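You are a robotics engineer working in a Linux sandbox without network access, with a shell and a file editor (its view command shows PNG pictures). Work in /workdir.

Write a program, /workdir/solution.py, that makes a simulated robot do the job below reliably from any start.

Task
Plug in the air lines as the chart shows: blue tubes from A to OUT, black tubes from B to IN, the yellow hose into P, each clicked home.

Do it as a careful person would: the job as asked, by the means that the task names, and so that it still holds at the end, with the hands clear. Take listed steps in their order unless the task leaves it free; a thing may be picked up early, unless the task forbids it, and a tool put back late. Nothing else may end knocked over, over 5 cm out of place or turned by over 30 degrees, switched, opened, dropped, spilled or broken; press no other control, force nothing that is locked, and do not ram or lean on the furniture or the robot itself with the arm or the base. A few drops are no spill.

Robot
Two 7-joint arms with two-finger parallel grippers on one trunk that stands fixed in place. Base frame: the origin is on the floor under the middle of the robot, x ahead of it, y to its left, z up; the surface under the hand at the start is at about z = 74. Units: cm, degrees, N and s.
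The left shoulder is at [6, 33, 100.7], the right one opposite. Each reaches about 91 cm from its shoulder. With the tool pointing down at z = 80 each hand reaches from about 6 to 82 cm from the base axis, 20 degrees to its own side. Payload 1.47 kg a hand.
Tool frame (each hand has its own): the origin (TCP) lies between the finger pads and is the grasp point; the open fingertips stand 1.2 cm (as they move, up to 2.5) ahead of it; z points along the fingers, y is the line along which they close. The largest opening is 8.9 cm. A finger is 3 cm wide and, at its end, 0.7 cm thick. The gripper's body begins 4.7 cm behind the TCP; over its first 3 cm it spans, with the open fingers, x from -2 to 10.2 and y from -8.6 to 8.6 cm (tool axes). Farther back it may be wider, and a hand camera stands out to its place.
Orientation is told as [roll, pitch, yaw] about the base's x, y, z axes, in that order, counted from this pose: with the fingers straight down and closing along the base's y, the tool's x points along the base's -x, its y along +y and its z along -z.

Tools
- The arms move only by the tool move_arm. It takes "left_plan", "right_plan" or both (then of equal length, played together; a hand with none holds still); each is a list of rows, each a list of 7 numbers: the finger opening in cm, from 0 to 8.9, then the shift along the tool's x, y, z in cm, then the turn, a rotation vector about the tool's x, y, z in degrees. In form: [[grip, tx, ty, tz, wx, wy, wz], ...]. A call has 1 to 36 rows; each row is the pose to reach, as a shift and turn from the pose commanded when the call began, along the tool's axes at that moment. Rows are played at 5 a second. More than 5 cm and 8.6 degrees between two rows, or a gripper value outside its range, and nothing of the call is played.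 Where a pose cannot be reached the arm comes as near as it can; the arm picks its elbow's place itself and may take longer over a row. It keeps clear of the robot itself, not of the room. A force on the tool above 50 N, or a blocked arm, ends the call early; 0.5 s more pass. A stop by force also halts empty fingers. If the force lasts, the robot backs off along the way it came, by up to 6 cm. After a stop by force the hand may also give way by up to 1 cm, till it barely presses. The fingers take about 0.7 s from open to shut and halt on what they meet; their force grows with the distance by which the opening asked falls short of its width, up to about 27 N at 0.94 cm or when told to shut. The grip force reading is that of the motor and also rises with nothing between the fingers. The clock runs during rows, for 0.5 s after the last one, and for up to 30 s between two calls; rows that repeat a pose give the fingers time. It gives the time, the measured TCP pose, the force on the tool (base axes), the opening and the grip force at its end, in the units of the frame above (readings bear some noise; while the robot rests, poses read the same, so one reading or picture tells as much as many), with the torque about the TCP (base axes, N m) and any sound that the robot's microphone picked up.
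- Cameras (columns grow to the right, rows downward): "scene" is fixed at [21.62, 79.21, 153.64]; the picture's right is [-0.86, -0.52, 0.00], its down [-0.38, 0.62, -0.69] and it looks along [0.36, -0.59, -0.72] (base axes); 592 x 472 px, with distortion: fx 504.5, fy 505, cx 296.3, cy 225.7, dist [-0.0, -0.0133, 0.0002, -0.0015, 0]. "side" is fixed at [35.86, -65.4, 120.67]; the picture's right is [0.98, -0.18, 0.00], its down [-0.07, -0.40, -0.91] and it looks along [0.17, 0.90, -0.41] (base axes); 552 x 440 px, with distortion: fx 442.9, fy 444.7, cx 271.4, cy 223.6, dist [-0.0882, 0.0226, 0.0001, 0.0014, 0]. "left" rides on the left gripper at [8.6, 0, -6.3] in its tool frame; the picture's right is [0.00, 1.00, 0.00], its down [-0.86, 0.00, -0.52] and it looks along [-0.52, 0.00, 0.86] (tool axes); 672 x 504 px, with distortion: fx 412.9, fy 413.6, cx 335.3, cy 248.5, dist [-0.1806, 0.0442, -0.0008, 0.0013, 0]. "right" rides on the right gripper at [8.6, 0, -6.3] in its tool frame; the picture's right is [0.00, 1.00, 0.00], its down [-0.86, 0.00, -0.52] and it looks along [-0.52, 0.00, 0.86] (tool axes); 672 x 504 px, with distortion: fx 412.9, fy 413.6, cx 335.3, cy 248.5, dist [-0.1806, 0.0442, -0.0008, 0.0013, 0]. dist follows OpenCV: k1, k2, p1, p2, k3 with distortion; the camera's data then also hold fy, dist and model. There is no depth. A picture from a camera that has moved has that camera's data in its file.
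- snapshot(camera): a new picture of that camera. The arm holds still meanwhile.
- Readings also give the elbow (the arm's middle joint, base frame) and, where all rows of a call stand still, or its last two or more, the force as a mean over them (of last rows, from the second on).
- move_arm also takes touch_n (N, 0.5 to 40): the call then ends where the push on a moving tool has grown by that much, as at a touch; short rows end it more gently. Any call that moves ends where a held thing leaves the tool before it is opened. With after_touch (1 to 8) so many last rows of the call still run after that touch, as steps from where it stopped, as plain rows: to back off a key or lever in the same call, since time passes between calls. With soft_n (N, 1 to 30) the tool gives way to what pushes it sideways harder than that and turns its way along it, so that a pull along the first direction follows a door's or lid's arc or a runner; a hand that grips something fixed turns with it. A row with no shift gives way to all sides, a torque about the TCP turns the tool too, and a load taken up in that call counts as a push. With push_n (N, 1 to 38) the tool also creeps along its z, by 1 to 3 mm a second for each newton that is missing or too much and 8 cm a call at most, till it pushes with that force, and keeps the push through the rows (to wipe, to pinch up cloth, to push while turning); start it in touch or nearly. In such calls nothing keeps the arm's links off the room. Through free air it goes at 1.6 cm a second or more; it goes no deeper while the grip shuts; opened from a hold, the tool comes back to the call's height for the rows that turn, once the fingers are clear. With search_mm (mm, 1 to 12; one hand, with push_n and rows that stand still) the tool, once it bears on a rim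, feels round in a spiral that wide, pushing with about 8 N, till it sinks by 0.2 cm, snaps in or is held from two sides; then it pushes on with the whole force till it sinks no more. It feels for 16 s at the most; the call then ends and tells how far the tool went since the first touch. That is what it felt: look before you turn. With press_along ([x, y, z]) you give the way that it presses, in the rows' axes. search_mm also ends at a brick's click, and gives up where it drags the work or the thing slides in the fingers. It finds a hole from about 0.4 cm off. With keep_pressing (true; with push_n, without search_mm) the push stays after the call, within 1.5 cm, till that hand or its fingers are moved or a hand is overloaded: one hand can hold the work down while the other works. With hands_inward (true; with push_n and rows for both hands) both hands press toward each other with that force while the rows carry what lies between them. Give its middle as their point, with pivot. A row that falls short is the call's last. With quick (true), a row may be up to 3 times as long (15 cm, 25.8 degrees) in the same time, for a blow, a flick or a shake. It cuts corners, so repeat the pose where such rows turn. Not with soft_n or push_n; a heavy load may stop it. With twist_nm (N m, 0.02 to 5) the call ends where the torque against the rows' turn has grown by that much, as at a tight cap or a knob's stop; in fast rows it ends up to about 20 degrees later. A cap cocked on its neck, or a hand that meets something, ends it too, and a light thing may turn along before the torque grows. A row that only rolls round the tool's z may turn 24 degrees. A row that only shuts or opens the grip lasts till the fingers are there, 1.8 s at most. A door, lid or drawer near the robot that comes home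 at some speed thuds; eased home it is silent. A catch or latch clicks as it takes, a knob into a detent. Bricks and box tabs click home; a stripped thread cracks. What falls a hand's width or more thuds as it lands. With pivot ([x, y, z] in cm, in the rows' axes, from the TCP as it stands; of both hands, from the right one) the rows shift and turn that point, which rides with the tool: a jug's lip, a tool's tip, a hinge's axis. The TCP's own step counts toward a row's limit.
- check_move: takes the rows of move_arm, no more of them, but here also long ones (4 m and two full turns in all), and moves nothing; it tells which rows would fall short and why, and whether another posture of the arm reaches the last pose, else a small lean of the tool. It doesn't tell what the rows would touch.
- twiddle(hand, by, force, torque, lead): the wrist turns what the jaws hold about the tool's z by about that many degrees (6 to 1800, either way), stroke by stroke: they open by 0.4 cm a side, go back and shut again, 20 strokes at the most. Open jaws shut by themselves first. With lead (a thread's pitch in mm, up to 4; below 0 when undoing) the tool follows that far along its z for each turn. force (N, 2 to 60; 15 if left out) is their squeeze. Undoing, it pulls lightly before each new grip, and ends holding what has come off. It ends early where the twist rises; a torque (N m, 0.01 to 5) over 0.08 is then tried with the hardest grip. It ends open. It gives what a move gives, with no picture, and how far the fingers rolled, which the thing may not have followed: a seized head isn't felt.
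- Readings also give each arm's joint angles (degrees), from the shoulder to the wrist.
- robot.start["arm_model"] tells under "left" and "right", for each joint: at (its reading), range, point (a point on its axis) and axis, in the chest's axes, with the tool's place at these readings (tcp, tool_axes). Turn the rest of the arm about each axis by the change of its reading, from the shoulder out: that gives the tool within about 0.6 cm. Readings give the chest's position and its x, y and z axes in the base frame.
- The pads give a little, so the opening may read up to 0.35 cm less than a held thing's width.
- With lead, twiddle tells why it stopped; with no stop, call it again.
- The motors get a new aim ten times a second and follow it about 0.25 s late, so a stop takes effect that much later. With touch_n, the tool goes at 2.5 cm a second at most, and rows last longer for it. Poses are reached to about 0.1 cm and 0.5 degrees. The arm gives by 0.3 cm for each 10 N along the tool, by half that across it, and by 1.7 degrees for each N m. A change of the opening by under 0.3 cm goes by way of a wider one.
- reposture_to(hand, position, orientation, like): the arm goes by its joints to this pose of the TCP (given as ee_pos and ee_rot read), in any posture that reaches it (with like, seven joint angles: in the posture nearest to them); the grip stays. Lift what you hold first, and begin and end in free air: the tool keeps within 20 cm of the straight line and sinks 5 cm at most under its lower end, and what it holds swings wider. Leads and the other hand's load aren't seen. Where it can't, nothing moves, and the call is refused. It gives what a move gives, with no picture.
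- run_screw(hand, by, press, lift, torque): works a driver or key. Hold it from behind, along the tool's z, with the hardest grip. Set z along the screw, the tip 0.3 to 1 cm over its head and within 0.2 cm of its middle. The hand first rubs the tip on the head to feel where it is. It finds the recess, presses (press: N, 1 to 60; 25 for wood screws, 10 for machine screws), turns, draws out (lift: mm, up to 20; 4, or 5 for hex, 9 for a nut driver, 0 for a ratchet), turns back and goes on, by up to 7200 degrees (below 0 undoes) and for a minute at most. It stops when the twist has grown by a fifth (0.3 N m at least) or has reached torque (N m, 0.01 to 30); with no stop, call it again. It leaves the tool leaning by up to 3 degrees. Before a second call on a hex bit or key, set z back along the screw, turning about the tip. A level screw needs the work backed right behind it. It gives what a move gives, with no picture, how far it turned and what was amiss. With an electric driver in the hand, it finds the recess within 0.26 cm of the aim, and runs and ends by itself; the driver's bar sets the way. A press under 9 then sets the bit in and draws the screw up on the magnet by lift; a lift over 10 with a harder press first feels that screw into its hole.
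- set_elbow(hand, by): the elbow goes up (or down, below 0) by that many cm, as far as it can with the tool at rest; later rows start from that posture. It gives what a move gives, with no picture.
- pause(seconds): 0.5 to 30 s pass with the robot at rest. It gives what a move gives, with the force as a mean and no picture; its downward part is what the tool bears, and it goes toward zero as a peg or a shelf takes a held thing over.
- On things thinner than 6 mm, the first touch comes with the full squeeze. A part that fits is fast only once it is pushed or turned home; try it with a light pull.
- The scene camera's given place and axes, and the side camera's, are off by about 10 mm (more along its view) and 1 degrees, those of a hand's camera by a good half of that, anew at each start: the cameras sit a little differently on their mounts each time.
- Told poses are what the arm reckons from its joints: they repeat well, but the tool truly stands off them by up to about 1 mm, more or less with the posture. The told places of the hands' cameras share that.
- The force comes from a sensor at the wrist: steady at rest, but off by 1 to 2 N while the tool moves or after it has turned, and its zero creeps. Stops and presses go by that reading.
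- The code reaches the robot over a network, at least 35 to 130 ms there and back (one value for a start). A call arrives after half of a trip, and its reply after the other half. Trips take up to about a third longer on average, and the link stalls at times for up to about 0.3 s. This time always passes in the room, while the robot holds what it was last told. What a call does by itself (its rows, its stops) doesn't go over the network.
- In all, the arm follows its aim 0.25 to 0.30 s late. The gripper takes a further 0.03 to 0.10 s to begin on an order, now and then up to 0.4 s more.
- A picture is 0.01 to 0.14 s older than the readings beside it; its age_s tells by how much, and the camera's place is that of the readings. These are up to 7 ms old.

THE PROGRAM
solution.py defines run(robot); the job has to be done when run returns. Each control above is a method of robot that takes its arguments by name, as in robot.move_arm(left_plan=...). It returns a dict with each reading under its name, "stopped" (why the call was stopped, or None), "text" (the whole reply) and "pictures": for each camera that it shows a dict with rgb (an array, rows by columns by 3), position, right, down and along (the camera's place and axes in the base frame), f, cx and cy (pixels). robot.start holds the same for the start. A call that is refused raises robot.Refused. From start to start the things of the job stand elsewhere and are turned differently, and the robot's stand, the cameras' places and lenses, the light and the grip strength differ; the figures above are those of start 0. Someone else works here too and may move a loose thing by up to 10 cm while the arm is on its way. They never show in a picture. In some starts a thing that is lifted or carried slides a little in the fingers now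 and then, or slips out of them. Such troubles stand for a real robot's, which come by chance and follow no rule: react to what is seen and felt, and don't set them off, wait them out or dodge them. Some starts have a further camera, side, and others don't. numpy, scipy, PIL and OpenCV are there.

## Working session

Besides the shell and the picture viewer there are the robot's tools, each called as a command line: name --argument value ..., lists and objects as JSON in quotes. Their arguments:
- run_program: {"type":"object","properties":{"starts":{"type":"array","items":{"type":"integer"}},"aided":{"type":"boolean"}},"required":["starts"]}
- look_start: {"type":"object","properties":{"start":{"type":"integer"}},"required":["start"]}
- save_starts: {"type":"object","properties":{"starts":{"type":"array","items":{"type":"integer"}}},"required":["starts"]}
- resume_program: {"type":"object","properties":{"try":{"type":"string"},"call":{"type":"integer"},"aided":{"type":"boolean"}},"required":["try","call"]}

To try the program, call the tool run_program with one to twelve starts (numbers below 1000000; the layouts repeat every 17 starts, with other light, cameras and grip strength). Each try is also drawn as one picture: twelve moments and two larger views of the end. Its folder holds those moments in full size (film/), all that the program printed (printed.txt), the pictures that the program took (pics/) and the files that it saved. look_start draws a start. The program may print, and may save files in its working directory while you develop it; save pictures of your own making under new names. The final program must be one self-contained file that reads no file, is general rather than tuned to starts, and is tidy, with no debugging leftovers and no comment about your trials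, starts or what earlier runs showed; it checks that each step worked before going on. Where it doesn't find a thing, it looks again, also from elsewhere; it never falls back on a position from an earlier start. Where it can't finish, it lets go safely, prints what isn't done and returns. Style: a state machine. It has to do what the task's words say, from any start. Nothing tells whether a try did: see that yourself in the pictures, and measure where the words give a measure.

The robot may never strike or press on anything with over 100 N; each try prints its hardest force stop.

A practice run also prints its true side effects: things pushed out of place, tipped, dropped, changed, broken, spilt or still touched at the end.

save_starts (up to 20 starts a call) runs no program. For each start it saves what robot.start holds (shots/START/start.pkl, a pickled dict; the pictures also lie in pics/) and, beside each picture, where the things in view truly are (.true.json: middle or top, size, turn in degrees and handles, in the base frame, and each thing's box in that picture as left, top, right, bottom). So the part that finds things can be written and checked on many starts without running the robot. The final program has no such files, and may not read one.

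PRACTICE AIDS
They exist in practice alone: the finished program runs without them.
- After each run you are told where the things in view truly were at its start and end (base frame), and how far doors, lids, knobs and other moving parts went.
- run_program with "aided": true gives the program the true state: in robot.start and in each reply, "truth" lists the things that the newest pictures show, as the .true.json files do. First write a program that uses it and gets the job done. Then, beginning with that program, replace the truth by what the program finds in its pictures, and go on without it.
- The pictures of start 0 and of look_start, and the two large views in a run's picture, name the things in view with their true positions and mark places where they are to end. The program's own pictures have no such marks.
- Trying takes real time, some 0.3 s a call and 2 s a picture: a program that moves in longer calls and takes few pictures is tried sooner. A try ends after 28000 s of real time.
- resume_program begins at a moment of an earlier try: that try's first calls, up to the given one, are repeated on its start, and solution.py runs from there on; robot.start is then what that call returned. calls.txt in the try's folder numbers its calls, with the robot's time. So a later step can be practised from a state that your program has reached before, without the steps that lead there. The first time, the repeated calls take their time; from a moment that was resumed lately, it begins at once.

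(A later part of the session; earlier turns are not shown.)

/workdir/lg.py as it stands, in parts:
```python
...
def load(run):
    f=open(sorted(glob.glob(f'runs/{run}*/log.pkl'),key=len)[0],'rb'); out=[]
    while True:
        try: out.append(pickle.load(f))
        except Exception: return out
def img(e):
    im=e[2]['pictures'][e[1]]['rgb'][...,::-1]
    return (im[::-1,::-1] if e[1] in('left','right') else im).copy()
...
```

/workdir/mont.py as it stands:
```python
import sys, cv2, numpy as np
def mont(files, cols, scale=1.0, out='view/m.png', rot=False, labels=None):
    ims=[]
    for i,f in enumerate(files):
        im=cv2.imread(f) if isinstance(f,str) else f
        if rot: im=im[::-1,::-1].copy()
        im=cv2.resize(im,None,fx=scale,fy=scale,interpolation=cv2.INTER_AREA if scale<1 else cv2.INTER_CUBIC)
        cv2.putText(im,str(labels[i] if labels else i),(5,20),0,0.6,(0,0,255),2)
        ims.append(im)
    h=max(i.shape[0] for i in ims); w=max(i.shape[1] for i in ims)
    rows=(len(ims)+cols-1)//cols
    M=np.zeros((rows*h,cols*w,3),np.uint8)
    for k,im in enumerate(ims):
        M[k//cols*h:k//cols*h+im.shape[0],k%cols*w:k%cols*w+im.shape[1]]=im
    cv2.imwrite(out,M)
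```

```bash
cd /workdir && cat src/e_job.py
```

```text
# ---------------------------------------------------------------------------------------------
# The job

class State(Enum):
    FIND_BENCH = auto()
    CALIBRATE = auto()
    INSPECT = auto()
    SURVEY = auto()
    CHOOSE = auto()
    PICK = auto()
    PUT_DOWN = auto()
    LAY_OUT = auto()
    CARRY = auto()
    INSERT = auto()
    RECOVER = auto()
    FINISH = auto()
    DONE = auto()


class Job:
    """The state machine: each state is a method that returns the next state."""

    MAX_STEPS = 260
    MAX_SETBACKS = 20

    def __init__(self, robot):
        self.robot = robot
        self.left, self.right = Hand(robot, "left"), Hand(robot, "right")
        self.hands = (self.left, self.right)
        self.hand = self.left       # the one at work; the other is parked
        self.calibrated = False
        self.filled = set()         # ports whose plugs have clicked home
        self.table = None           # the newest Survey
        self.looks = 0              # surveys in a row that showed nothing to take
        self.grip = None            # how the plug in hand is held
        self.grip_depth = 0.0       # how far its axis lies ahead of the grip point
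        self.spot = None            # where it is to be laid down, unless it goes to a port
        self.free_ends = {}         # for each half-plugged line, where its other end should lie
        self.bystanders = []        # plugs that may belong to the other tube of the colour in work
        self.tried = []             # grips that failed or only shifted a plug
        self.setbacks = 0

    def run(self):
        state, steps = State.FIND_BENCH, 0
        while state is not State.DONE:
            steps += 1
            if state is State.SURVEY and steps > self.MAX_STEPS:
                state = State.FINISH
            try:
                state = getattr(self, state.name.lower())()
            except (Setback, self.robot.Refused) as trouble:
                print(f"{state.name.lower()}: {trouble}")
                self.setbacks += 1
                state = State.RECOVER if self.setbacks <= self.MAX_SETBACKS + 3 else State.DONE
        missing = [port for port in PORT_Y if port not in self.filled]
        print(f"Not plugged in: {', '.join(missing)}." if missing else "All air lines are plugged in.")

    def use(self, hand):
        if hand is not self.hand:
            self.hand.park()
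        self.hand = hand
        return hand

    def set_bench(self, bench):
        for hand in self.hands:
            hand.frame = bench

    @property
    def line(self):
        return next((line for line in LINES if not self.filled.issuperset(line.ports)), None)

    @property
    def port(self):
        return next(port for port in self.line.ports if port not in self.filled)

    @property
    def anchor(self):
        """The port that already holds the other end of the line in work, if one does."""
        return next((port for port in self.line.ports if port in self.filled), None)

    @property
    def loose(self):
        """Whether the line in work is a tube that is not plugged in at either end."""
        return len(self.line.ports) == 2 and self.anchor is None

    def tethered(self, plug):
        return self.anchor is not None and plug.colour == self.line.colour

    # --- Finding the bench

    def find_bench(self):
        """Find the row of ports in the first pictures, or else search the table for it."""
        pictures = [self.robot.start["pictures"][hand.side] for hand in self.hands]
        bench = None if self.setbacks else guess_bench(pictures)
        self.set_bench(Frame((0.0, 0.0, NOMINAL_TABLE_Z)))
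        self.right.park()
        for x in np.roll([40.0, 30.0, 47.0], self.setbacks):
            pictures = []
            for y in (25.0, 5.0, 40.0, -10.0):
                if bench is None:
                    self.use(self.left).travel(self.left.leaning((x, y), 28.0, 0.0, tilts=[15]))
                    pictures.append(self.left.picture())
                    bench = guess_bench(pictures)
        if bench is None:
            print("The ports were not found.")
            return State.FINISH
        self.set_bench(bench)
        return State.CALIBRATE

    def calibrate(self):
        """Picture the ports from several sides, to fix the bench and the cameras' mounting."""
        shots = []
        for hand, middle in ((self.right, 16.0), (self.left, 10.0)):
            for aside, *aim in ((2, 29, 0, 8, 0), (-1, 27, -8, 32, 0), (4, 27, 35, 20, 0), (-6, 24, 10, 15, -18)):
                self.use(hand).face_ports(middle + aside, *aim)
                shots.append((hand.side, hand.picture()))
        bench, errors = self.left.frame, {hand.side: hand.camera_error for hand in self.hands}
        for _ in range(2):
            bench, errors, good = adjust_bundle(shots, bench, errors)
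        if min(good.values()) < 3:
            raise Setback("the pictures of the ports do not agree")
        self.set_bench(bench)
        for hand in self.hands:
            hand.camera_error = errors[hand.side]
        self.calibrated = True
        return State.SURVEY

    # --- Looking and choosing

    def inspect(self):
        """Look at the ports, in case a plug has come out again."""
        for hand in sorted(self.hands, key=lambda hand: hand is not self.hand):
            self.use(hand).face_ports(17.0, 27.0, 8.0, 32.0)
            self.strike_off(empty_ports(hand.view()))
        return State.SURVEY if self.line else State.FINISH

    def strike_off(self, ports):
        """Put these ports back on the list of those to be filled."""
        for line in LINES:
            for port in self.filled & ports & set(line.ports):
                print(f"The plug has come out of port {port}.")
                self.filled.remove(port)
                self.free_ends[line] = np.array([-14.0, PORT_Y[port]])
                self.looks = 1

    def look_from(self, hand, eye, height, yaw):
        self.use(hand).opening = WIDE_OPEN
        hand.travel(hand.leaning(eye + CAMERA_MOUNT[0] * heading(yaw), height, yaw))
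        return hand.map_table((-16.5, eye[1] + 15.0 * heading(yaw)[1]), (23.5, 40.0))

    def survey(self):
        """Look where a tube's free end was laid and at the whole table, each time from more sides."""
        if self.line is None:
            return State.INSPECT
        maps, views = [], []
        if self.anchor:
            hand = self.right if PORT_Y[self.port] < 0 else self.left
            yaw = hand.sign * 90.0
            maps.append(self.look_from(hand, self.free_ends[self.line] - 11.0 * heading(yaw), 24.0, yaw))
        if self.looks or not self.anchor or self.port == "pusher OUT":
            views += [(-34.0, -22.0, 35.0, 0.0), (-34.0, 6.0, 35.0, 0.0), (-17.0, 27.0, 31.0, 90.0)]
        if self.looks:
            views += [(-17.0, 40.0, 24.0, 90.0), (-2.0, 20.0, 28.0, 180.0), (-17.0, -20.0, 28.0, 90.0)]
        nudge = np.array([-2.0, -5.0]) * max(self.looks - 1, 0)
        maps += [self.look_from(self.left, nudge + (x, y), height, yaw) for x, y, height, yaw in views]
        for table in maps:
            self.strike_off(empty_ports(table.view))
        self.table = Survey(maps, self.filled)
        return State.CHOOSE

    def choose(self):
        """Choose the next plug and the grip on it, or one that has to be shifted first."""
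        self.spot = None
        if self.tidy_up():
            return State.PICK
        plugs = self.free_plug() if self.anchor else self.table.of_colour(self.line.colour)
        hands = [hand for hand in ([self.left] if self.loose else self.hands) if port_pose(hand, self.port) is not None]
        grips = [Grip(hand, plug, parting=parting) for hand in hands for plug in plugs for parting in (False, True)]
        grips = [grip for grip in grips
                 if self.repeats(grip) < 2 and grip.possible(self.filled) and grip.room(self.table) > 0.55]
        if grips:
            # A plug near the table's end goes first, or another tube might drag it over the edge.
            self.grip = min(grips, key=lambda grip: (
                self.repeats(grip) + 0.8 * grip.parting + abs(grip.pose()[3]) / 100 - grip.plug.score
                + 2.0 * grip.strain() + abs(port_pose(grip.hand, self.port)[5]) / 20
                + under_loop(grip.plug, self.filled) - max(grip.plug.neck[1] - 40.0, 0.0) / 8))
            return State.PICK
        if self.plan_shift(plugs, self.open_place, hands):
            return State.PICK
        self.looks += 1
        if self.looks <= 3:
            return State.SURVEY
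        print(f"No {self.line.colour} plug can be taken for port {self.port}.")
        return State.FINISH

    def free_plug(self):
        """The other plug of the half-plugged line, as a list of one or none."""
        def astray(plug):
            return np.linalg.norm(plug.at(3.0) - self.free_ends[self.line])

        plugs = [plug for plug in self.table.of_colour(self.line.colour)
                 if self.slack(plug) > -3.0 and not any(plug.near(other, 1.5, 15) for other in self.bystanders)]
        return [plug for plug in sorted(plugs, key=astray)[:1] if self.looks or astray(plug) < 11.0]

    def slack(self, plug):
        """How much tube is to spare if this is the free plug of a half-plugged line."""
        if not self.tethered(plug):
            return np.inf
        return TUBE_LENGTH - np.linalg.norm(plug.neck - [SEATED_NECK, PORT_Y[self.anchor]])

    def in_the_way(self, plug):
        """Whether a plug that is needed later lies where the next loops will hang."""
        if plug.neck[0] < LOOP_FRONT:
            return False
        if plug.colour == "yellow":
            return self.loose and "2B" not in self.filled
        return (plug.colour == "black" and 20 < plug.yaw < 160 and plug.neck[1] < 37.0
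                and self.line.colour == "blue" and (self.loose or self.port == "pusher OUT"))

    def tidy_up(self):
        """Plan to move such a plug: the hose's to the front, a black tube's lengthways to the left."""
        yellow, black = ([plug for plug in self.table.of_colour(colour) if self.in_the_way(plug)]
                         for colour in ("yellow", "black"))
        return (any(self.plan_shift(yellow, lambda _: np.array([-27.0, -29.0, yaw]), self.hands) for yaw in (55, 35))
                or self.plan_shift(black, lambda plug: np.array([min(plug.neck[0], -8.0), 40.0, 90.0]), [self.left]))

    def repeats(self, grip):
        return sum((grip.ahead, grip.parting) == (other.ahead, other.parting) and grip.plug.near(other.plug, 4.0, 60)
                   for other in self.tried)

    def open_place(self, plug):
        """A neck and yaw away from the bench; a plug that keeps springing back is also drawn out lengthways."""
        x, y = plug.at(6.0 * min(sum(plug.near(other.plug, 5.0, 60) for other in self.tried), 2))
        return np.array([min(x, -11.0), y, plug.yaw])

    def plan_shift(self, plugs, wish, takers):
        """Plan to lay one of the plugs where one of the takers can get a true grip on it."""
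        def cost(grip):
            return (4.0 * max(0.7 - grip.room(self.table), 0) + abs(grip.roll) / 12 + grip.turn / 400
                    + 1.2 * (grip.ahead != BODY_GRIP) + 1.4 * grip.parting + 1.5 * self.repeats(grip)
                    + 0.3 * (grip.hand is not self.hand) + grip.strain() + 2.0 * under_loop(grip.plug, self.filled))

        ways = [dict(ahead=TUBE_GRIP), dict(parting=True)] + [dict(roll=roll) for roll in (0, 8, -8, 16, -16, 24, -24)]
        grips = [Grip(hand, plug, turn=turn, **way)
                 for hand in self.hands for plug in plugs for turn in (0, 180) for way in ways]
        for grip in sorted(grips, key=cost):
            if self.repeats(grip) >= 3 or not grip.possible(self.filled):
                continue
            spot = free_spot(self.table, grip.plug, wish(grip.plug), lambda spot: (
                self.slack(spot) > 5.0 and not spot.near(grip.plug, 4.0, 180) and not self.in_the_way(spot)
                and grip.possible(self.filled, spot) and abs(grip.pose(spot)[3] - grip.pose()[3]) < 180
                and any(Grip(hand, spot).possible(self.filled) for hand in takers)))
            if spot is not None:
                self.grip, self.spot = grip, spot
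                return True
        return False

    # --- Handling a plug

    def pick(self):
        """Look again from close by, reach down and grip."""
        hand = self.use(self.grip.hand)
        self.tried.append(self.grip)
        hand.opening = NARROW_OPEN
        hand.travel(backed_off(self.grip.pose(), HOVER_HEIGHT))
        plug = self.grip.plug
        if not hand.map_table(plug.at(1.0), (9.0, 9.0)).shows(plug):
            raise Setback(f"the {plug.colour} plug does not show where it was seen")
        self.looks = 0
        self.reach_down()
        hand.grip(0.0)
        width = hand.reading("gripper_width")
        self.grip_depth = hand.pose[2] - PLUG_RADIUS[plug.colour]
        if width < 0.3:
            raise Setback(f"the fingers closed without the {plug.colour} plug")
        hand.carrying = True
        if self.spot is not None:
            return State.PUT_DOWN
        if self.grip_depth > 0.3 or abs(width + 0.1 - 2 * PLUG_RADIUS[plug.colour]) > 0.25:
            raise Setback(f"the grip on the {plug.colour} plug is not true")
        return State.LAY_OUT if self.loose else State.CARRY

    def reach_down(self):
        """Bring the fingers down on both sides of the plug till one of them meets the table."""
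        hand, pose, entry = self.hand, self.grip.pose(), self.grip.entry()
        hand.opening = self.grip.opening
        hand.move(backed_off(entry, 2.5), step=2.5)
        hand.move(backed_off(entry, 1.0), step=0.75)
        if self.grip.parting:
            if hand.shift([0, 0, -0.7], step=0.25, touch_n=3.0):
                raise Setback("the fingers found no room beyond the plug")
            hand.grip(NARROW_OPEN + 0.6)
            hand.move(backed_off(pose, 0.3), step=0.8)
        hand.shift((hand.pose[2] - pose[2] + 0.6) * tool_axes(pose)[:, 2], step=0.16, touch_n=3.0)

    def put_down(self):
        hand, goal = self.hand, self.grip.pose(self.spot)
        hand.move(backed_off(hand.pose, 3.0), backed_off(goal, 3.0), backed_off(goal, 1.0), step=2.0)
        self.let_go()
        return State.SURVEY

    def let_go(self):
        """Lower the held plug till it touches, open the fingers and draw them back."""
        hand = self.hand
        hand.shift([0, 0, 0.2 - hand.pose[2]], step=0.15, touch_n=3.0)
        hand.grip(HALF_OPEN)
        if self.tethered(self.grip.plug):
            self.free_ends[self.line] = hand.pose[:2]
        hand.move(backed_off(hand.pose, HOVER_HEIGHT), step=2.5)

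    def lay_out(self):
        """Lift the tube till it hangs free, set its far end down in the open, and lay it to the port."""
        hand = self.hand
        goal = port_pose(hand, self.port)
        landing = self.free_ends[self.line] = landing_place(self.table, hand, self.line)
        alike = self.table.of_colour(self.line.colour)
        self.bystanders = [plug for plug in alike if plug is not self.grip.plug] if len(alike) > 2 else []
        hand.move(*lifting_path(hand, self.filled), step=3.0, gently=True)
        above = hanging_pose(hand, landing, self.port)
        hand.move(above, step=3.0, gently=True)
        hand.shift([0, 0, 0], hold=2 * SWING_ROWS)
        # Once the end has stopped swinging, the hand comes down in an arc about it so that it does not skid.
        hand.move(*(at_height(between(above, goal, share), height)
                    for share, height in ((0.0, 42.0), (0.4, 35.0), (0.8, 24.0), (0.95, 16.0))),
                  raised(goal, 10.0) - [1.5, 0, 0, 0, 0, 0], step=2.2, gently=True)
        return State.INSERT

    def carry(self):
        hand = self.hand
        start, goal = hand.pose, port_pose(hand, self.port)
        hand.move(raised(start, 5.0), raised((start + goal) / 2, 12.0) - [3.0, 0, 0, 0, 0, 0],
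                  raised(goal, 10.0) - [1.5, 0, 0, 0, 0, 0], step=2.5, gently=True)
        return State.INSERT

    def insert(self):
        """Feel the stem into the port, push it home, and let go once it has clicked and holds."""
        hand = self.hand
        goal = backed_off(port_pose(hand, self.port), self.grip_depth)
        for search_mm in (5, 8):
            hand.move(goal - [0.5, 0, 0, 0, 0, 0], step=1.5)
            hand.move(goal, goal, goal)
            unloaded, hand.clicked = hand.force[0], False
            hand.push(hold=2, search_mm=search_mm)
            if not hand.clicked and hand.pose[0] > PORT_APPROACH + 1.2:
                # A plug that sits askew in the fingers jams; with its stem in the port it is levered straight.
                hand.shift((goal - hand.pose)[:3] * [0, 1.5, 1.5], step=0.2)
                hand.push(hold=10)
            if self.holds(unloaded):
                break
        else:
            raise Setback(f"the plug did not click into port {self.port}")
        self.filled.add(self.port)
        self.tried = []
        hand.grip(NARROW_OPEN + 0.1)
        hand.move(backed_off(hand.pose, 3.0) - [0.3, 0, 0, 0, 0, 0],
                  backed_off(hand.pose, 11.0) - [5.0, 0, 0, 0, 0, 0], step=2.5)
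        return State.SURVEY

    def holds(self, unloaded):
        """Pull till the plug resists or is out.  Without a click it must resist more than a jam can."""
        hand = self.hand
        for _ in range(10):
            hand.shift([-0.35, 0, 0], hold=2)
            pull = hand.force[0] - unloaded
            if pull > (5.0 if hand.clicked else 25.0):
                hand.shift([pull / ARM_STIFFNESS, 0, 0], step=0.35)
                return True
            if hand.pose[0] < PORT_APPROACH:
                break
        return False

    # --- Ending a step that failed, and ending the job

    def recover(self):
        """Lay down what is held, get clear of the table and start afresh with a thorough look."""
        hand = self.hand
        for step in (self.lay_aside, self.bring_down, self.let_go):
            if hand.carrying:
                with suppress(Setback):
                    step()
        hand.grip(max(hand.opening, NARROW_OPEN))
        with suppress(Setback):
            hand.move(backed_off(hand.pose, np.clip(TRAVEL_HEIGHT - hand.pose[2], 0.0, 8.0)))
        with suppress(Setback):
            place = hand.frame.from_base(RESTING * [1, hand.sign, 1])
            hand.travel(pose_at(place, place[2], hand.sign * 45.0))
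        if self.setbacks > self.MAX_SETBACKS:
            return State.FINISH
        if not self.calibrated:
            return State.FIND_BENCH
        self.looks = max(self.looks, 1)
        return State.INSPECT if self.filled else State.SURVEY

    def lay_aside(self):
        """Lay a hanging tube out along the table again."""
        hand, pose = self.hand, self.hand.pose
        if pose[2] > TRAVEL_HEIGHT:
            path = ((11.0, HANG_HEIGHT), (11.0, 43.0), (21.0, 38.0), (31.0, 28.0), (39.0, 16.0), (42.0, 6.0))
            hand.move(hand.leaning(pose[:2], HANG_HEIGHT, pose[3]),
                      *(hand.leaning((-23.0, y), height, 90.0) for y, height in path), step=2.2, gently=True)

    def bring_down(self):
        """Take the held plug to a free spot just over the table."""
        hand, pose = self.hand, self.hand.pose
        wish = np.array([np.clip(pose[0], -24.0, -15.0), pose[1], pose[3]])
        spot = free_spot(self.table, self.grip.plug, wish,
                         lambda spot: self.slack(spot) > 5.0 and Grip(hand, spot).possible(self.filled))
        goal = hand.leaning(wish[:2] if spot is None else spot.at(BODY_GRIP), 2.0, pose[3])
        hand.move(np.r_[min(pose[0], -7.0), pose[1], max(pose[2], 4.0), pose[3:]], raised(goal, 4.0), goal, step=2.0)

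    def finish(self):
        for hand in self.hands:
            hand.park()
        return State.DONE


def run(robot):
    Job(robot).run()
```

```bash
cd /workdir && cat lg.py mkres.py src/t_res.py src/dev.py src/dev_run.py sh.py; python3 sh.py 046_start154 | cut -c1-220 | head -120
```

```text
import pickle,glob,numpy as np,cv2,sys
from mont import mont
def load(run):
    f=open(sorted(glob.glob(f'runs/{run}*/log.pkl'),key=len)[0],'rb'); out=[]
    while True:
        try: out.append(pickle.load(f))
        except Exception: return out
def img(e):
    im=e[2]['pictures'][e[1]]['rgb'][...,::-1]
    return (im[::-1,::-1] if e[1] in('left','right') else im).copy()
if __name__=='__main__':
    L=load(sys.argv[1]); sel=[e for e in L if eval(sys.argv[2],{'n':e[0],'c':e[1]})]
    mont([img(e) for e in sel],int(sys.argv[3]),float(sys.argv[4]),'view/a.png',labels=[e[0] for e in sel])
# python3 mkres.py STOP RUN:CALL ...  (CALL = the call before a SURVEY) -> src/t_cases.py
import sys,re,ast,numpy as np
from lg import load
out={}
for arg in sys.argv[2:]:
    run,n=arg.split(':'); n=int(n); m=load(run)[-1][3]; filled=[]; free=[-20,0]
    for l in open(f'runs/{run}/dev.txt'):
        k=re.match(r'\s+#(\d+) t=([\d.]+) real=\d+ (\w)',l)
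        if k:
            if int(k.group(1))>n: break
            t=float(k.group(2)); side={'l':'left','r':'right'}[k.group(3)]
        if l.startswith('=='): filled=ast.literal_eval(l[l.index('['):])
        if l.startswith('landing'): free=[float(v) for v in l.split('[')[1].split(']')[0].split()]
    out[t]=(m['origin'].tolist(),float(m['yaw']),{k:v.tolist() for k,v in m['errors'].items()},filled,free,side); print(arg,t,filled,free,side)
open('src/t_cases.py','w').write(f'\nSTOP={sys.argv[1]}\nRES={out!r}\n')

# ---- harness: goes on with the job from a moment of an earlier try
def run(robot):
    key=min(RES,key=lambda t:abs(t-robot.start['time_s'])); o,yaw,err,filled,free,side=RES[key]
    log=_Log(robot); job=Job(log); job.set_bench(Frame(o,yaw)); job.calibrated=True; job.filled=set(filled)
    for h in job.hands: h.camera_error=np.array(err[h.side]); h.opening=max(h.reading('gripper_width'),2.8)
    job.hand=getattr(job,side); job.free_ends[job.line]=np.array(free); job.looks=0 if job.anchor else 1
    log.meta=dict(origin=job.left.frame.origin,yaw=yaw,errors={h.side:h.camera_error for h in job.hands})
    log.say('bench',np.array(o),yaw)
    job.find_bench=lambda:State.SURVEY
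    if STOP:
        n=len(filled); survey=job.survey
        job.survey=lambda:State.FINISH if len(job.filled)>=n+STOP else survey()
    _watch(job,log); job.run()
# ---- development wrapper: logs every call
import pickle as _pk, time as _tm
class _Log:
    def __init__(s,robot):
        s.r=robot; s.start=robot.start; s.Refused=robot.Refused; s.n=0; s.f=open('log.pkl','wb'); s.t=_tm.time(); s.meta={}; s.last=robot.start
    def __getattr__(s,name):
        def call(**kw):
            rep=getattr(s.r,name)(**kw); s.n+=1
            if name=='snapshot':
                _pk.dump((s.n,kw['camera'],{**s.last,**rep},dict(s.meta)),s.f); s.f.flush()
                T=[(t['name'][:3],t['centre'],int((t['yaw']+270)%360-180),t['tilt']) for t in rep.get('truth',[]) if 'plug' in t['name']]
                s.say(f"  #{s.n} snap {kw['camera']}",T)
            else:
                for h in ('left','right'):
                    if h+'_plan' in kw or kw.get('hand')==h:
                        if name=='check_move': s.say(f'  #{s.n} check',h,rep['text'][:300]); continue
                        s.last={k:rep[k] for k in rep if k!='truth'}
                        s.say(f"  #{s.n} t={rep['time_s']} real={_tm.time()-s.t:.0f} {h[0]} n={len(kw.get(h+'_plan',[]))}",rep[h+'_ee_pos'],rep[h+'_ee_rot'],'F',rep.get(h+'_mean force',rep[h+'_force']),'w',rep[h+'_gripper_width'],rep[h+'_finger_force'],'q',[round(a) for a in rep[h+'_joint angles']],(rep['stopped'] or '')[:150],{k:rep[k] for k in rep if k not in s.start and 'mean' not in k and 'allow' not in k and k!='truth'} or '')
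            return rep
        return call
    def say(s,*a):
        with open('dev.txt','a') as f: print(*a,file=f)

def run(robot):
    log=_Log(robot); job=Job(log); _watch(job,log); job.run()
def _watch(job,log):
    def wrapstate(name):
        f=getattr(job,name)
        def g():
            log.say('==',name.upper(),sorted(job.filled)); 
            try: r=f()
            except Exception as e:
                log.say('!!',repr(e)); raise
            o=job.left.frame.origin
            if name=='calibrate':
                log.meta=dict(origin=o,yaw=job.left.frame.yaw,errors={h.side:h.camera_error for h in job.hands})
                log.say('bench',o.round(2),round(job.left.frame.yaw,2),[np.r_[h.camera_error[:3],np.degrees(h.camera_error[3:])].round(2) for h in job.hands])
                if DEV_INSPECT:
                    for h in (job.left,job.right):
                        job.use(h).face_ports(17.0,27.0,8.0,32.0); log.say('empty',h.side,sorted(empty_ports(h.view())))
            P=lambda p:(p.colour,p.at(1.95).round(1).tolist(),round(p.yaw),round(p.score,2))
            if name=='survey' and job.table and r==State.CHOOSE: log.say('seen',[P(p) for p in job.table.plugs])
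            if name in('choose','pick') and r not in (State.SURVEY,State.FINISH) and job.grip:
                k=job.grip; log.say('grip',k.hand.side,P(k.plug),k.ahead,k.turn,k.roll,'PART' if k.parting else '','room',round(k.room(job.table),2),'strain',round(k.strain(),2),'->',job.port if job.spot is None else P(job.spot),'depth',round(job.grip_depth,2))
            if name=='lay_out': log.say('landing',job.free_ends[job.line].round(1))
            if name in('lay_out','carry') and DEV_PICS: job.hand.picture()
            return r
        setattr(job,name,g)
    for s in State:
        if s is not State.DONE: wrapstate(s.name.lower())
DEV_PICS=True
DEV_INSPECT=False
import sys,re,glob,ast
# condensed view of a dev.txt: python3 sh.py RUN [from] [to] [-t]
args=[a for a in sys.argv[1:] if not a.startswith('-')]
f=sorted(glob.glob(f'runs/{args[0]}*/dev.txt'),key=len)[0]
lo=int(args[1]) if len(args)>1 else 0; hi=int(args[2]) if len(args)>2 else 10**9
n=0; last=None; O=None
for l in open(f):
    l=l.rstrip()
    m=re.match(r'\s+#(\d+) ',l)
    if m: n=int(m.group(1))
    if l.startswith('bench'): O=[float(v) for v in l.split('[')[1].split(']')[0].split()]
    if not lo<=n<=hi: continue
    if ' snap ' in l and m:
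        T=ast.literal_eval(l[l.index('['):])
        if '-t' in sys.argv and O:
            S=[f"{t[0]}({t[1][0]-O[0]:.0f},{t[1][1]-O[1]:.0f},{t[1][2]-74:.1f}|{t[2]},{t[3]})" for t in T]
            d=[s for s in S if not last or s not in last]
            print(l[:l.index('[')],' '.join(d)); last=S
        continue
    if m and '-m' not in sys.argv:
        if 'thud' in l: print('  thud at',n)
        continue
    if m: l=re.sub(r'real=\d+ ','',l); l=re.sub(r'; the commanded pose[^{]*','',l); l=re.sub(r'stopped in row \d+ \(\w+ hand\): ','',l); print(l[:230]); continue
    if l.startswith('=='): print(l.split('[')[0],'#',n,end=' ' if '-m' not in sys.argv and '-t' not in sys.argv else '\n'); continue
    print(l)
== FIND_BENCH  # 0 == CALIBRATE  # 5 bench [55.02 24.97 74.07] -0.01 [array([-0.38, -0.05, -0.75,  0.14, -0.22,  0.42]), array([ 0.37,  0.46, -0.14, -0.95, -0.24, -0.35])]
== SURVEY  # 25 seen [('blue', [-1.3, -9.5], -64, 0.84), ('black', [-4.7, 29.1], 93, 0.83), ('black', [-4.8, -15.4], -90, 0.82), ('blue', [-22.2, -17.1], -84, 0.82), ('black', [-11.2, -7.4], -102, 0.82), ('blue', [-14.4,
== CHOOSE  # 32 grip left ('yellow', [-3.4, -27.0], -6, 0.65) 1.05 0 0  room 0.79 strain 0.0 -> ('yellow', [-25.9, -27.4], 55, 0.65) depth 0.0
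== PICK  # 32 grip left ('yellow', [-3.4, -27.0], -6, 0.65) 1.05 0 0  room 0.79 strain 0.0 -> ('yellow', [-25.9, -27.4], 55, 0.65) depth -0.19
== PUT_DOWN  # 38 == SURVEY  # 42 seen [('black', [-4.7, 29.1], 93, 0.85), ('blue', [-1.3, -9.5], -66, 0.84), ('blue', [-22.2, -17.2], -84, 0.81), ('black', [-5.0, -15.3], -88, 0.81), ('black', [-11.4, -7.3], -99, 0.79),
== CHOOSE  # 49 grip left ('black', [-7.6, 36.8], 81, 0.71) 1.05 0 0  room 1.01 strain 0.0 -> ('black', [-8.0, 42.0], 90, 0.71) depth -0.19
== PICK  # 49 grip left ('black', [-7.6, 36.8], 81, 0.71) 1.05 0 0  room 1.01 strain 0.0 -> ('black', [-8.0, 42.0], 90, 0.71) depth -0.06
== PUT_DOWN  # 55 == SURVEY  # 59 seen [('black', [-4.7, 29.4], 92, 0.84), ('blue', [-22.1, -17.1], -84, 0.8), ('blue', [-3.1, -5.3], -84, 0.8), ('black', [-4.9, -15.3], -90, 0.76), ('yellow', [-25.8, -27.2], 62, 0.73), 
== CHOOSE  # 67 grip left ('black', [-4.7, 29.4], 92, 0.84) 1.05 0 -8  room 1.14 strain 0.0 -> ('black', [-2.0, 42.0], 90, 0.84) depth -0.06
== PICK  # 67 grip left ('black', [-4.7, 29.4], 92, 0.84) 1.05 0 -8  room 1.14 strain 0.0 -> ('black', [-2.0, 42.0], 90, 0.84) depth 0.16
== PUT_DOWN  # 73 == SURVEY  # 77 seen [('blue', [-3.1, -5.3], -84, 0.8), ('blue', [-22.2, -17.1], -84, 0.8), ('yellow', [-25.8, -27.2], 62, 0.73), ('black', [-5.9, -2.8], -100, 0.72), ('blue', [-27.2, 27.2], 96, 0.71), 
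== CHOOSE  # 85 grip left ('blue', [-27.2, 27.2], 96, 0.71) 1.05 0.0 0.0  room 1.15 strain 0.0 -> 2A depth 0.16
== PICK  # 85 grip left ('blue', [-27.2, 27.2], 96, 0.71) 1.05 0.0 0.0  room 1.15 strain 0.0 -> 2A depth -0.04
== LAY_OUT  # 91 landing [-18.8 -41.5]
== INSERT  # 96 == SURVEY  # 103 seen [('blue', [-20.4, -41.2], -82, 0.86)]
== CHOOSE  # 108 grip right ('blue', [-20.4, -41.2], -82, 0.86) 1.05 0.0 0.0  room 1.15 strain 0.0 -> lifter OUT depth -0.04
== PICK  # 108 grip right ('blue', [-20.4, -41.2], -82, 0.86) 1.05 0.0 0.0  room 1.15 strain 0.0 -> lifter OUT depth -0.05
== CARRY  # 114 == INSERT  # 116 == SURVEY  # 123 seen [('blue', [-3.0, -5.2], -82, 0.75), ('black', [-7.9, 41.9], 88, 0.72), ('yellow', [-25.8, -27.2], 63, 0.72), ('black', [-1.8, 41.6], 90, 0.72), ('blue', [-14.3, 37.4
== CHOOSE  # 133 grip left ('blue', [-14.3, 37.4], 117, 0.71) 1.05 0.0 0.0  room 1.06 strain 0.0 -> 1A depth -0.05
== PICK  # 133 grip left ('blue', [-14.3, 37.4], 117, 0.71) 1.05 0.0 0.0  room 1.06 strain 0.0 -> 1A depth -0.03
== LAY_OUT  # 139 landing [-24.1  33.7]
== INSERT  # 144 == SURVEY  # 151 seen [('blue', [-26.6, 32.3], 90, 0.76), ('black', [-6.5, -2.2], -93, 0.76), ('black', [-1.4, -6.2], -14, 0.73), ('black', [-1.7, 41.7], 90, 0.72), ('yellow', [-25.8, -27.1], 62, 0.68)]
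== CHOOSE  # 162 grip left ('blue', [-26.6, 32.3], 90, 0.76) 1.05 0.0 0.0  room 1.1 strain 0.0 -> pusher OUT depth -0.03
== PICK  # 162 grip left ('blue', [-26.6, 32.3], 90, 0.76) 1.05 0.0 0.0  room 1.1 strain 0.0 -> pusher OUT depth -0.06
== CARRY  # 168 == INSERT  # 170 == SURVEY  # 177 seen [('black', [-6.6, -2.5], -93, 0.82), ('black', [-1.4, -6.2], -12, 0.75), ('black', [-1.8, 41.7], 90, 0.7), ('yellow', [-25.8, -27.3], 62, 0.69)]
== CHOOSE  # 185 grip left ('black', [-1.8, 41.7], 90, 0.7) 1.05 0.0 0.0  room 0.95 strain 0.0 -> 2B depth -0.06
== PICK  # 185 grip left ('black', [-1.8, 41.7], 90, 0.7) 1.05 0.0 0.0  room 0.95 strain 0.0 -> 2B depth -0.06
== LAY_OUT  # 191 landing [-18.8 -36.7]
== INSERT  # 196 == SURVEY  # 203 seen [('yellow', [-25.9, -27.3], 62, 0.9), ('black', [-19.9, -34.8], -72, 0.78)]
== CHOOSE  # 207 grip right ('black', [-19.9, -34.8], -72, 0.78) 1.05 0.0 0.0  room 1.03 strain 0.0 -> lifter IN depth -0.06
== PICK  # 207 grip right ('black', [-19.9, -34.8], -72, 0.78) 1.05 0.0 0.0  room 1.03 strain 0.0 -> lifter IN depth -0.02
== CARRY  # 213 == INSERT  # 215 == SURVEY  # 222 seen [('yellow', [-25.7, -27.2], 63, 0.72), ('black', [-1.1, -6.0], -4, 0.46)]
== CHOOSE  # 232 == SURVEY  # 232 seen [('yellow', [-25.7, -27.3], 62, 0.7), ('black', [-1.1, -6.0], -4, 0.52)]
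== CHOOSE  # 246 == SURVEY  # 246 seen [('yellow', [-25.7, -27.2], 62, 0.74), ('black', [-1.2, -5.7], 0, 0.48)]
== CHOOSE  # 261 == SURVEY  # 261 seen [('yellow', [-25.7, -27.1], 62, 0.83), ('black', [-1.2, -6.3], -8, 0.3)]
== CHOOSE  # 275 == FINISH  # 275 
```

View /workdir/runs/046_start154/film.png

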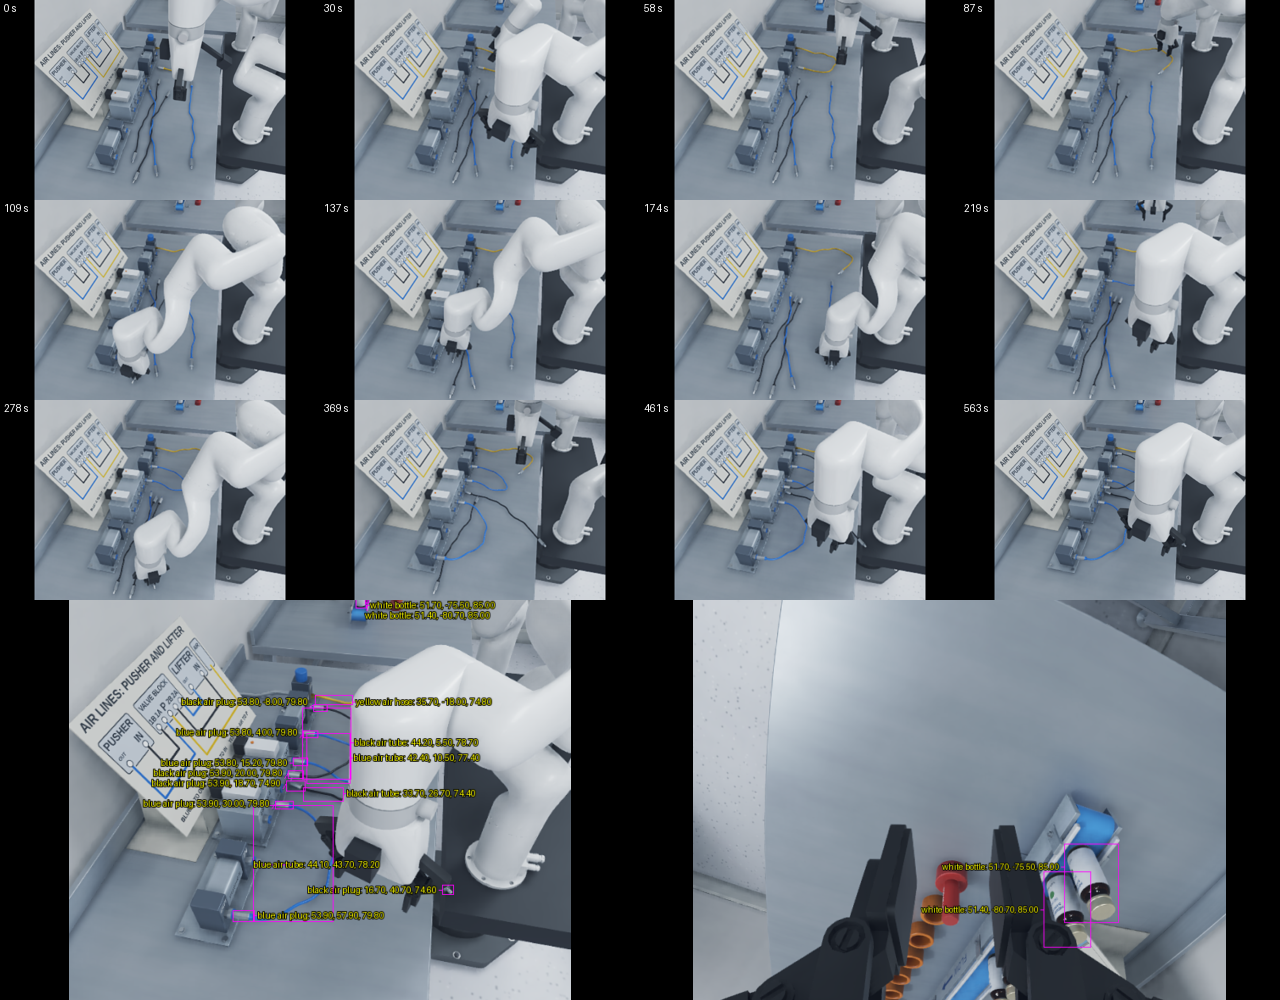

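```bash
cd /workdir && python3 lg.py 046_start154 "123<=n<=162" 3 0.62; python3 sh.py 046_start154 133 151 -m | cut -c1-200; ls runs/046_start154 runs/046_start154/film
```

```text
seen [('blue', [-3.0, -5.2], -82, 0.75), ('black', [-7.9, 41.9], 88, 0.72), ('yellow', [-25.8, -27.2], 63, 0.72), ('black', [-1.8, 41.6], 90, 0.72), ('blue', [-14.3, 37.4], 117, 0.71), ('black', [-8.5
== CHOOSE  # 133
grip left ('blue', [-14.3, 37.4], 117, 0.71) 1.05 0.0 0.0  room 1.06 strain 0.0 -> 1A depth -0.05
== PICK  # 133
  #134 t=272.6 l n=6 [41.02, 61.63, 89.15] [0.2, 0.0, 117.0] F [-0.1, 0.0, 0.0] w 2.84 0.1 q [-38, 2, -1, 127, 0, 50, -102]
  #136 t=274.3 l n=5 [41.18, 61.6, 78.97] [0.2, 0.1, 117.0] F [-0.5, 0.0, -0.2] w 2.84 0.0 q [-38, 14, -1, 132, 0, 34, -102]
  #137 t=275.3 l n=2 [41.05, 61.56, 77.62] [-0.3, 0.2, 117.0] F [-0.8, 0.3, 0.0] w 2.84 0.0 q [-38, 16, -1, 133, 1, 31, -103]
  #138 t=277.9 l n=11 [41.07, 61.59, 76.51] [-0.3, 0.2, 117.0] F [0.3, -0.1, 0.2] w 2.84 0.1 q [-38, 18, -1, 133, 1, 30, -103] the force on the tool changed by as much as was asked{'stopped in row 10 
  #139 t=279.5 l n=3 [41.07, 61.59, 76.54] [-0.3, 0.2, 117.0] F [0.1, 0.01, 0.24] w 1.35 27.6 q [-38, 18, -1, 133, 1, 30, -103]
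grip left ('blue', [-14.3, 37.4], 117, 0.71) 1.05 0.0 0.0  room 1.06 strain 0.0 -> 1A depth -0.03
== LAY_OUT  # 139
  #140 t=286.3 l n=25 [41.18, 38.2, 124.65] [0.1, -0.1, 117.0] F [0.1, -0.2, -1.4] w 1.35 27.5 q [-24, -14, 12, 83, 3, 110, -74]
  #141 t=291.0 l n=19 [38.45, 65.25, 124.56] [-35.8, -12.3, 39.6] F [0.5, 0.0, -0.5] w 1.39 28.0 q [44, -35, -72, 81, 0, 93, -175]
  #142 t=294.2 l n=13 [38.41, 65.3, 124.57] [-35.8, -12.3, 39.7] F [0.22, -0.05, -0.55] w 1.39 28.1 q [44, -35, -72, 80, 0, 93, -175]
  #143 t=301.7 l n=34 [49.36, 29.96, 85.77] [0.1, 0.0, -0.3] F [0.4, -0.4, -0.1] w 1.39 28.0 q [102, -22, -96, 132, -29, 49, -155]
landing [-24.1  33.7]
== INSERT  # 144
  #145 t=303.0 l n=3 [50.5, 29.88, 81.59] [0.0, 0.0, -0.3] F [0.1, -1.0, -0.5] w 1.39 27.9 q [116, -27, -111, 131, -37, 45, -150]
  #146 t=304.2 l n=3 [51.02, 30.06, 81.58] [0.0, -0.1, 0.2] F [0.19, -0.37, -0.14] w 1.39 28.4 q [117, -28, -112, 130, -37, 46, -149]
  #147 t=308.0 l n=3 [52.88, 29.98, 81.68] [0.5, 2.3, 0.2] F [-7.81, 0.15, 2.26] w 1.35 27.7 q [122, -32, -115, 123, -38, 52, -149] it sank and bears again, or is held from two sides{'the left tool we
  #148 t=309.2 l n=3 [52.87, 29.98, 81.67] [0.4, 1.9, 0.2] F [7.57, -2.05, -3.61] w 1.35 27.7 q [122, -32, -115, 124, -38, 51, -149]
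  #149 t=310.1 l n=1 [52.88, 29.98, 81.68] [0.5, 2.2, 0.2] F [0.0, -0.7, 0.4] w 1.35 27.7 q [122, -32, -115, 123, -38, 52, -149]
  #150 t=311.5 l n=3 [52.88, 29.98, 81.68] [0.5, 2.2, 0.2] F [0.2, -0.42, 0.27] w 2.84 0.1 q [122, -32, -115, 123, -38, 52, -149]
  #151 t=313.5 l n=6 [48.36, 29.9, 92.71] [0.5, 2.1, 0.2] F [0.0, -0.2, 0.1] w 2.87 0.0 q [87, -23, -77, 127, -25, 63, -156]
== SURVEY  # 151
runs/046_start154:
calls.txt
dev.txt
film
film.png
log.pkl
pics
printed.txt
solution.py

runs/046_start154/film:
00_0s.png
01_30s.png
02_58s.png
03_87s.png
04_109s.png
05_137s.png
06_174s.png
07_219s.png
08_278s.png
09_369s.png
10_461s.png
11_563s.png
```

View /workdir/view/a.png

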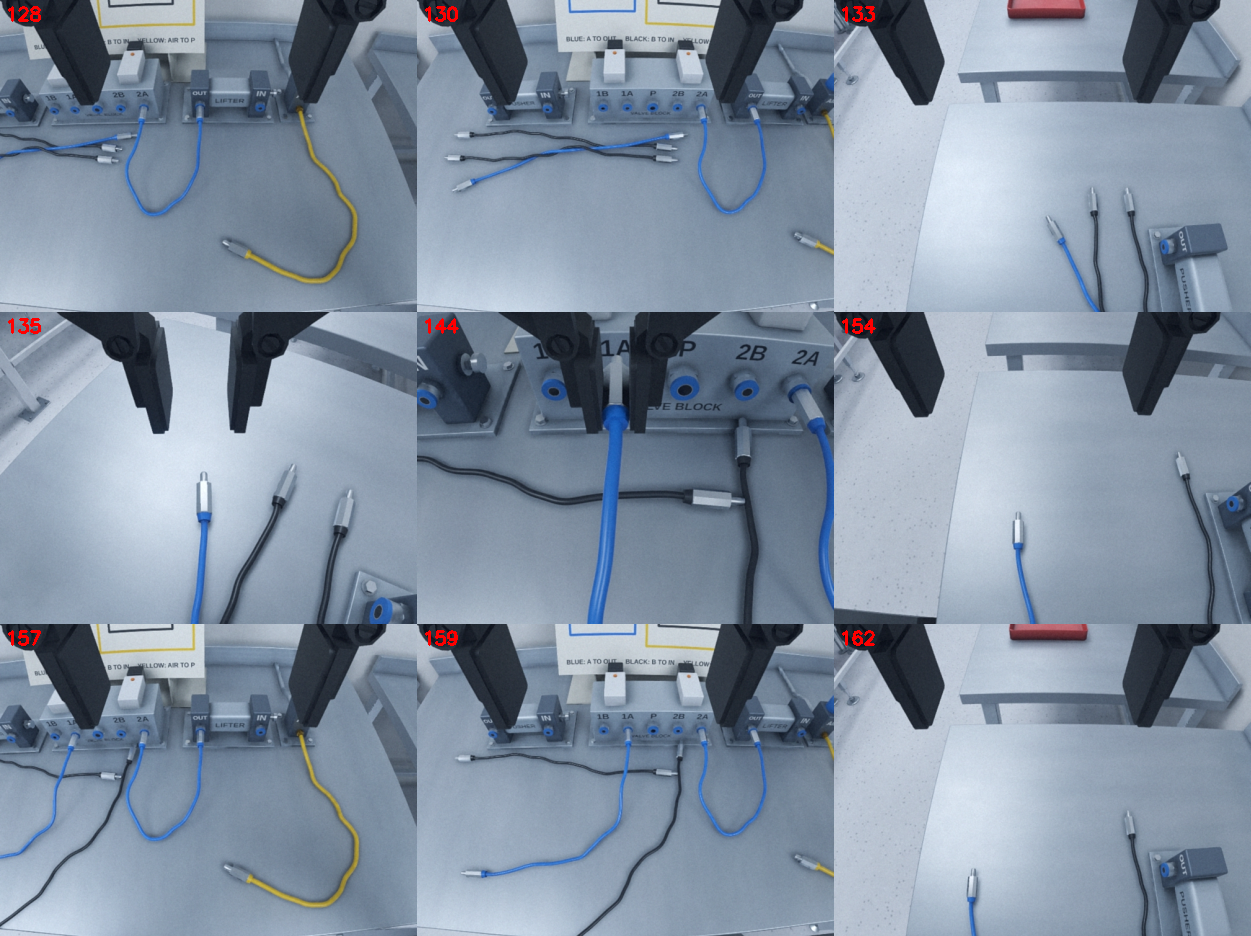

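```bash
cd /workdir && python3 - <<'E'
from lg import *
L=load('046_start154')
d={e[0]:e for e in L}
print(sorted(d))
ims=[]
for n in (30,47,64,82,130):
    k=min(d,key=lambda m:abs(m-n)); im=img(d[k]); print(k)
    ims.append(cv2.resize(im[170:340,30:460],None,fx=2.0,fy=2.0,interpolation=cv2.INTER_CUBIC))
cv2.imwrite('view/a.png',np.vstack(ims))
E
```

```text
[5, 9, 11, 13, 15, 19, 21, 23, 25, 27, 29, 32, 34, 44, 46, 49, 51, 62, 64, 67, 69, 80, 82, 85, 87, 96, 108, 110, 116, 128, 130, 133, 135, 144, 154, 157, 159, 162, 164, 170, 180, 182, 185, 187, 196, 207, 209, 215, 227, 229, 232, 235, 237, 240, 242, 244, 246, 249, 251, 254, 256, 258, 261, 263, 265, 268, 270, 272, 275]
29
46
64
82
130
```

View /workdir/view/a.png

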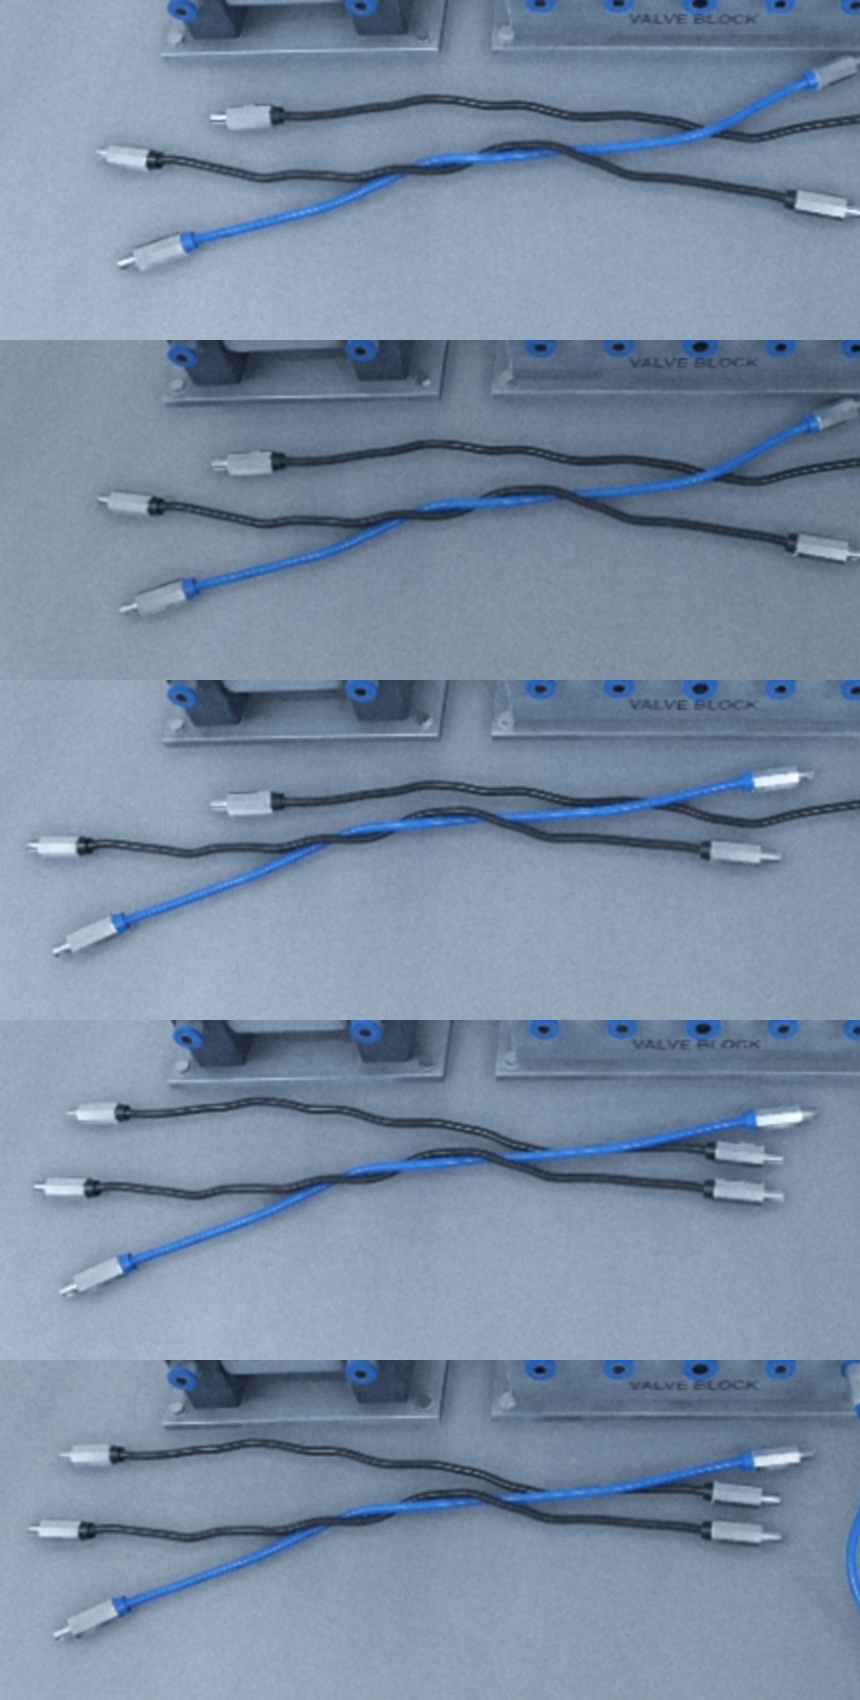

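```bash
cd /workdir && cat drag.py; cat near.py; ls runs | sed 's/_start.*//' | sort | uniq -c | tail -15
```

```text
import glob,re,ast,sys,numpy as np
# how far other plugs moved in each handling step (from the program's own surveys' truth)
for run in sorted(glob.glob(f'runs/{sys.argv[1]}')):
    try: L=open(run+'/dev.txt').read().split('\n')
    except Exception: continue
    O=None; known=[]; what=''; out=[]
    for l in L:
        if l.startswith('bench'): O=np.array([float(v) for v in l.split('[')[1].split(']')[0].split()])
        if l.startswith('== PICK'): picking=True
        if l.startswith('grip'): what=re.sub(r' room.*->',' ->',l[5:]).split('depth')[0]; what=re.sub(r", 0\.\d+\)",")",what)
        if ' snap ' in l and '[' in l and O is not None:
            T=ast.literal_eval(l[l.index('['):])
            for t in T:
                p=np.array(t[1])-O
                if p[2]>3: continue
                if not any(k[0]==t[0] and np.linalg.norm(k[1]-p)<2.5 for k in known):
                    known.append((t[0],p)); out.append((what,f"{t[0]}({p[0]:.0f},{p[1]:.0f}|{t[2]})"))
    print(run)
    import itertools
    for w,g in itertools.groupby(out,key=lambda o:o[0]): print('   ',w,' :: ',' '.join(o[1] for o in g))
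import glob,sys,re,ast
for run in [r for p in sys.argv[1:] for r in sorted(glob.glob('runs/'+p))]:
    L=open(run+'/dev.txt').read().split('\n'); n=0; st=None; prev=None; notes=[]; shifts=0; fmax=0
    for l in L:
        m=re.match(r'\s+#(\d+) ',l)
        if m:
            n=int(m.group(1)); f=re.search(r' F (\[.*?\])',l)
            if f:
                F=sum(v*v for v in ast.literal_eval(f.group(1)))**.5
                if F>12 and st!='INSERT': notes.append(f'#{n} force {F:.0f} in {st}')
                fmax=max(fmax,F)
            if 'thud' in l: notes.append(f'#{n} thud')
        if l.startswith('=='):
            prev,st=st,l.split()[1]
            if prev=='CHOOSE' and st=='SURVEY': notes.append(f'#{n} look again')
        if l.startswith('!!'): notes.append(f'#{n} {l}')
        if l.startswith('grip') and st=='PICK':
            sc=float(re.search(r', ([\d.]+)\) ',l).group(1)); d=float(l.split('depth')[1]); room=float(l.split('room')[1].split()[0]); shift='-> (' in l; shifts+=shift
            if sc<.45 or d>.56 or room<.4 or 'PART' in l or (not shift and d>.15): notes.append(f'#{n} {l[5:]}')
    print(run[5:],'shifts',shifts,'Fmax',round(fmax)); [print('    ',x[:170]) for x in notes]
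      1 032
      1 033
      1 034
      1 035
      1 036
      1 037
     10 038
      1 039
      1 040
      1 041
      1 042
      9 043
      8 044
     12 045
     12 046
```

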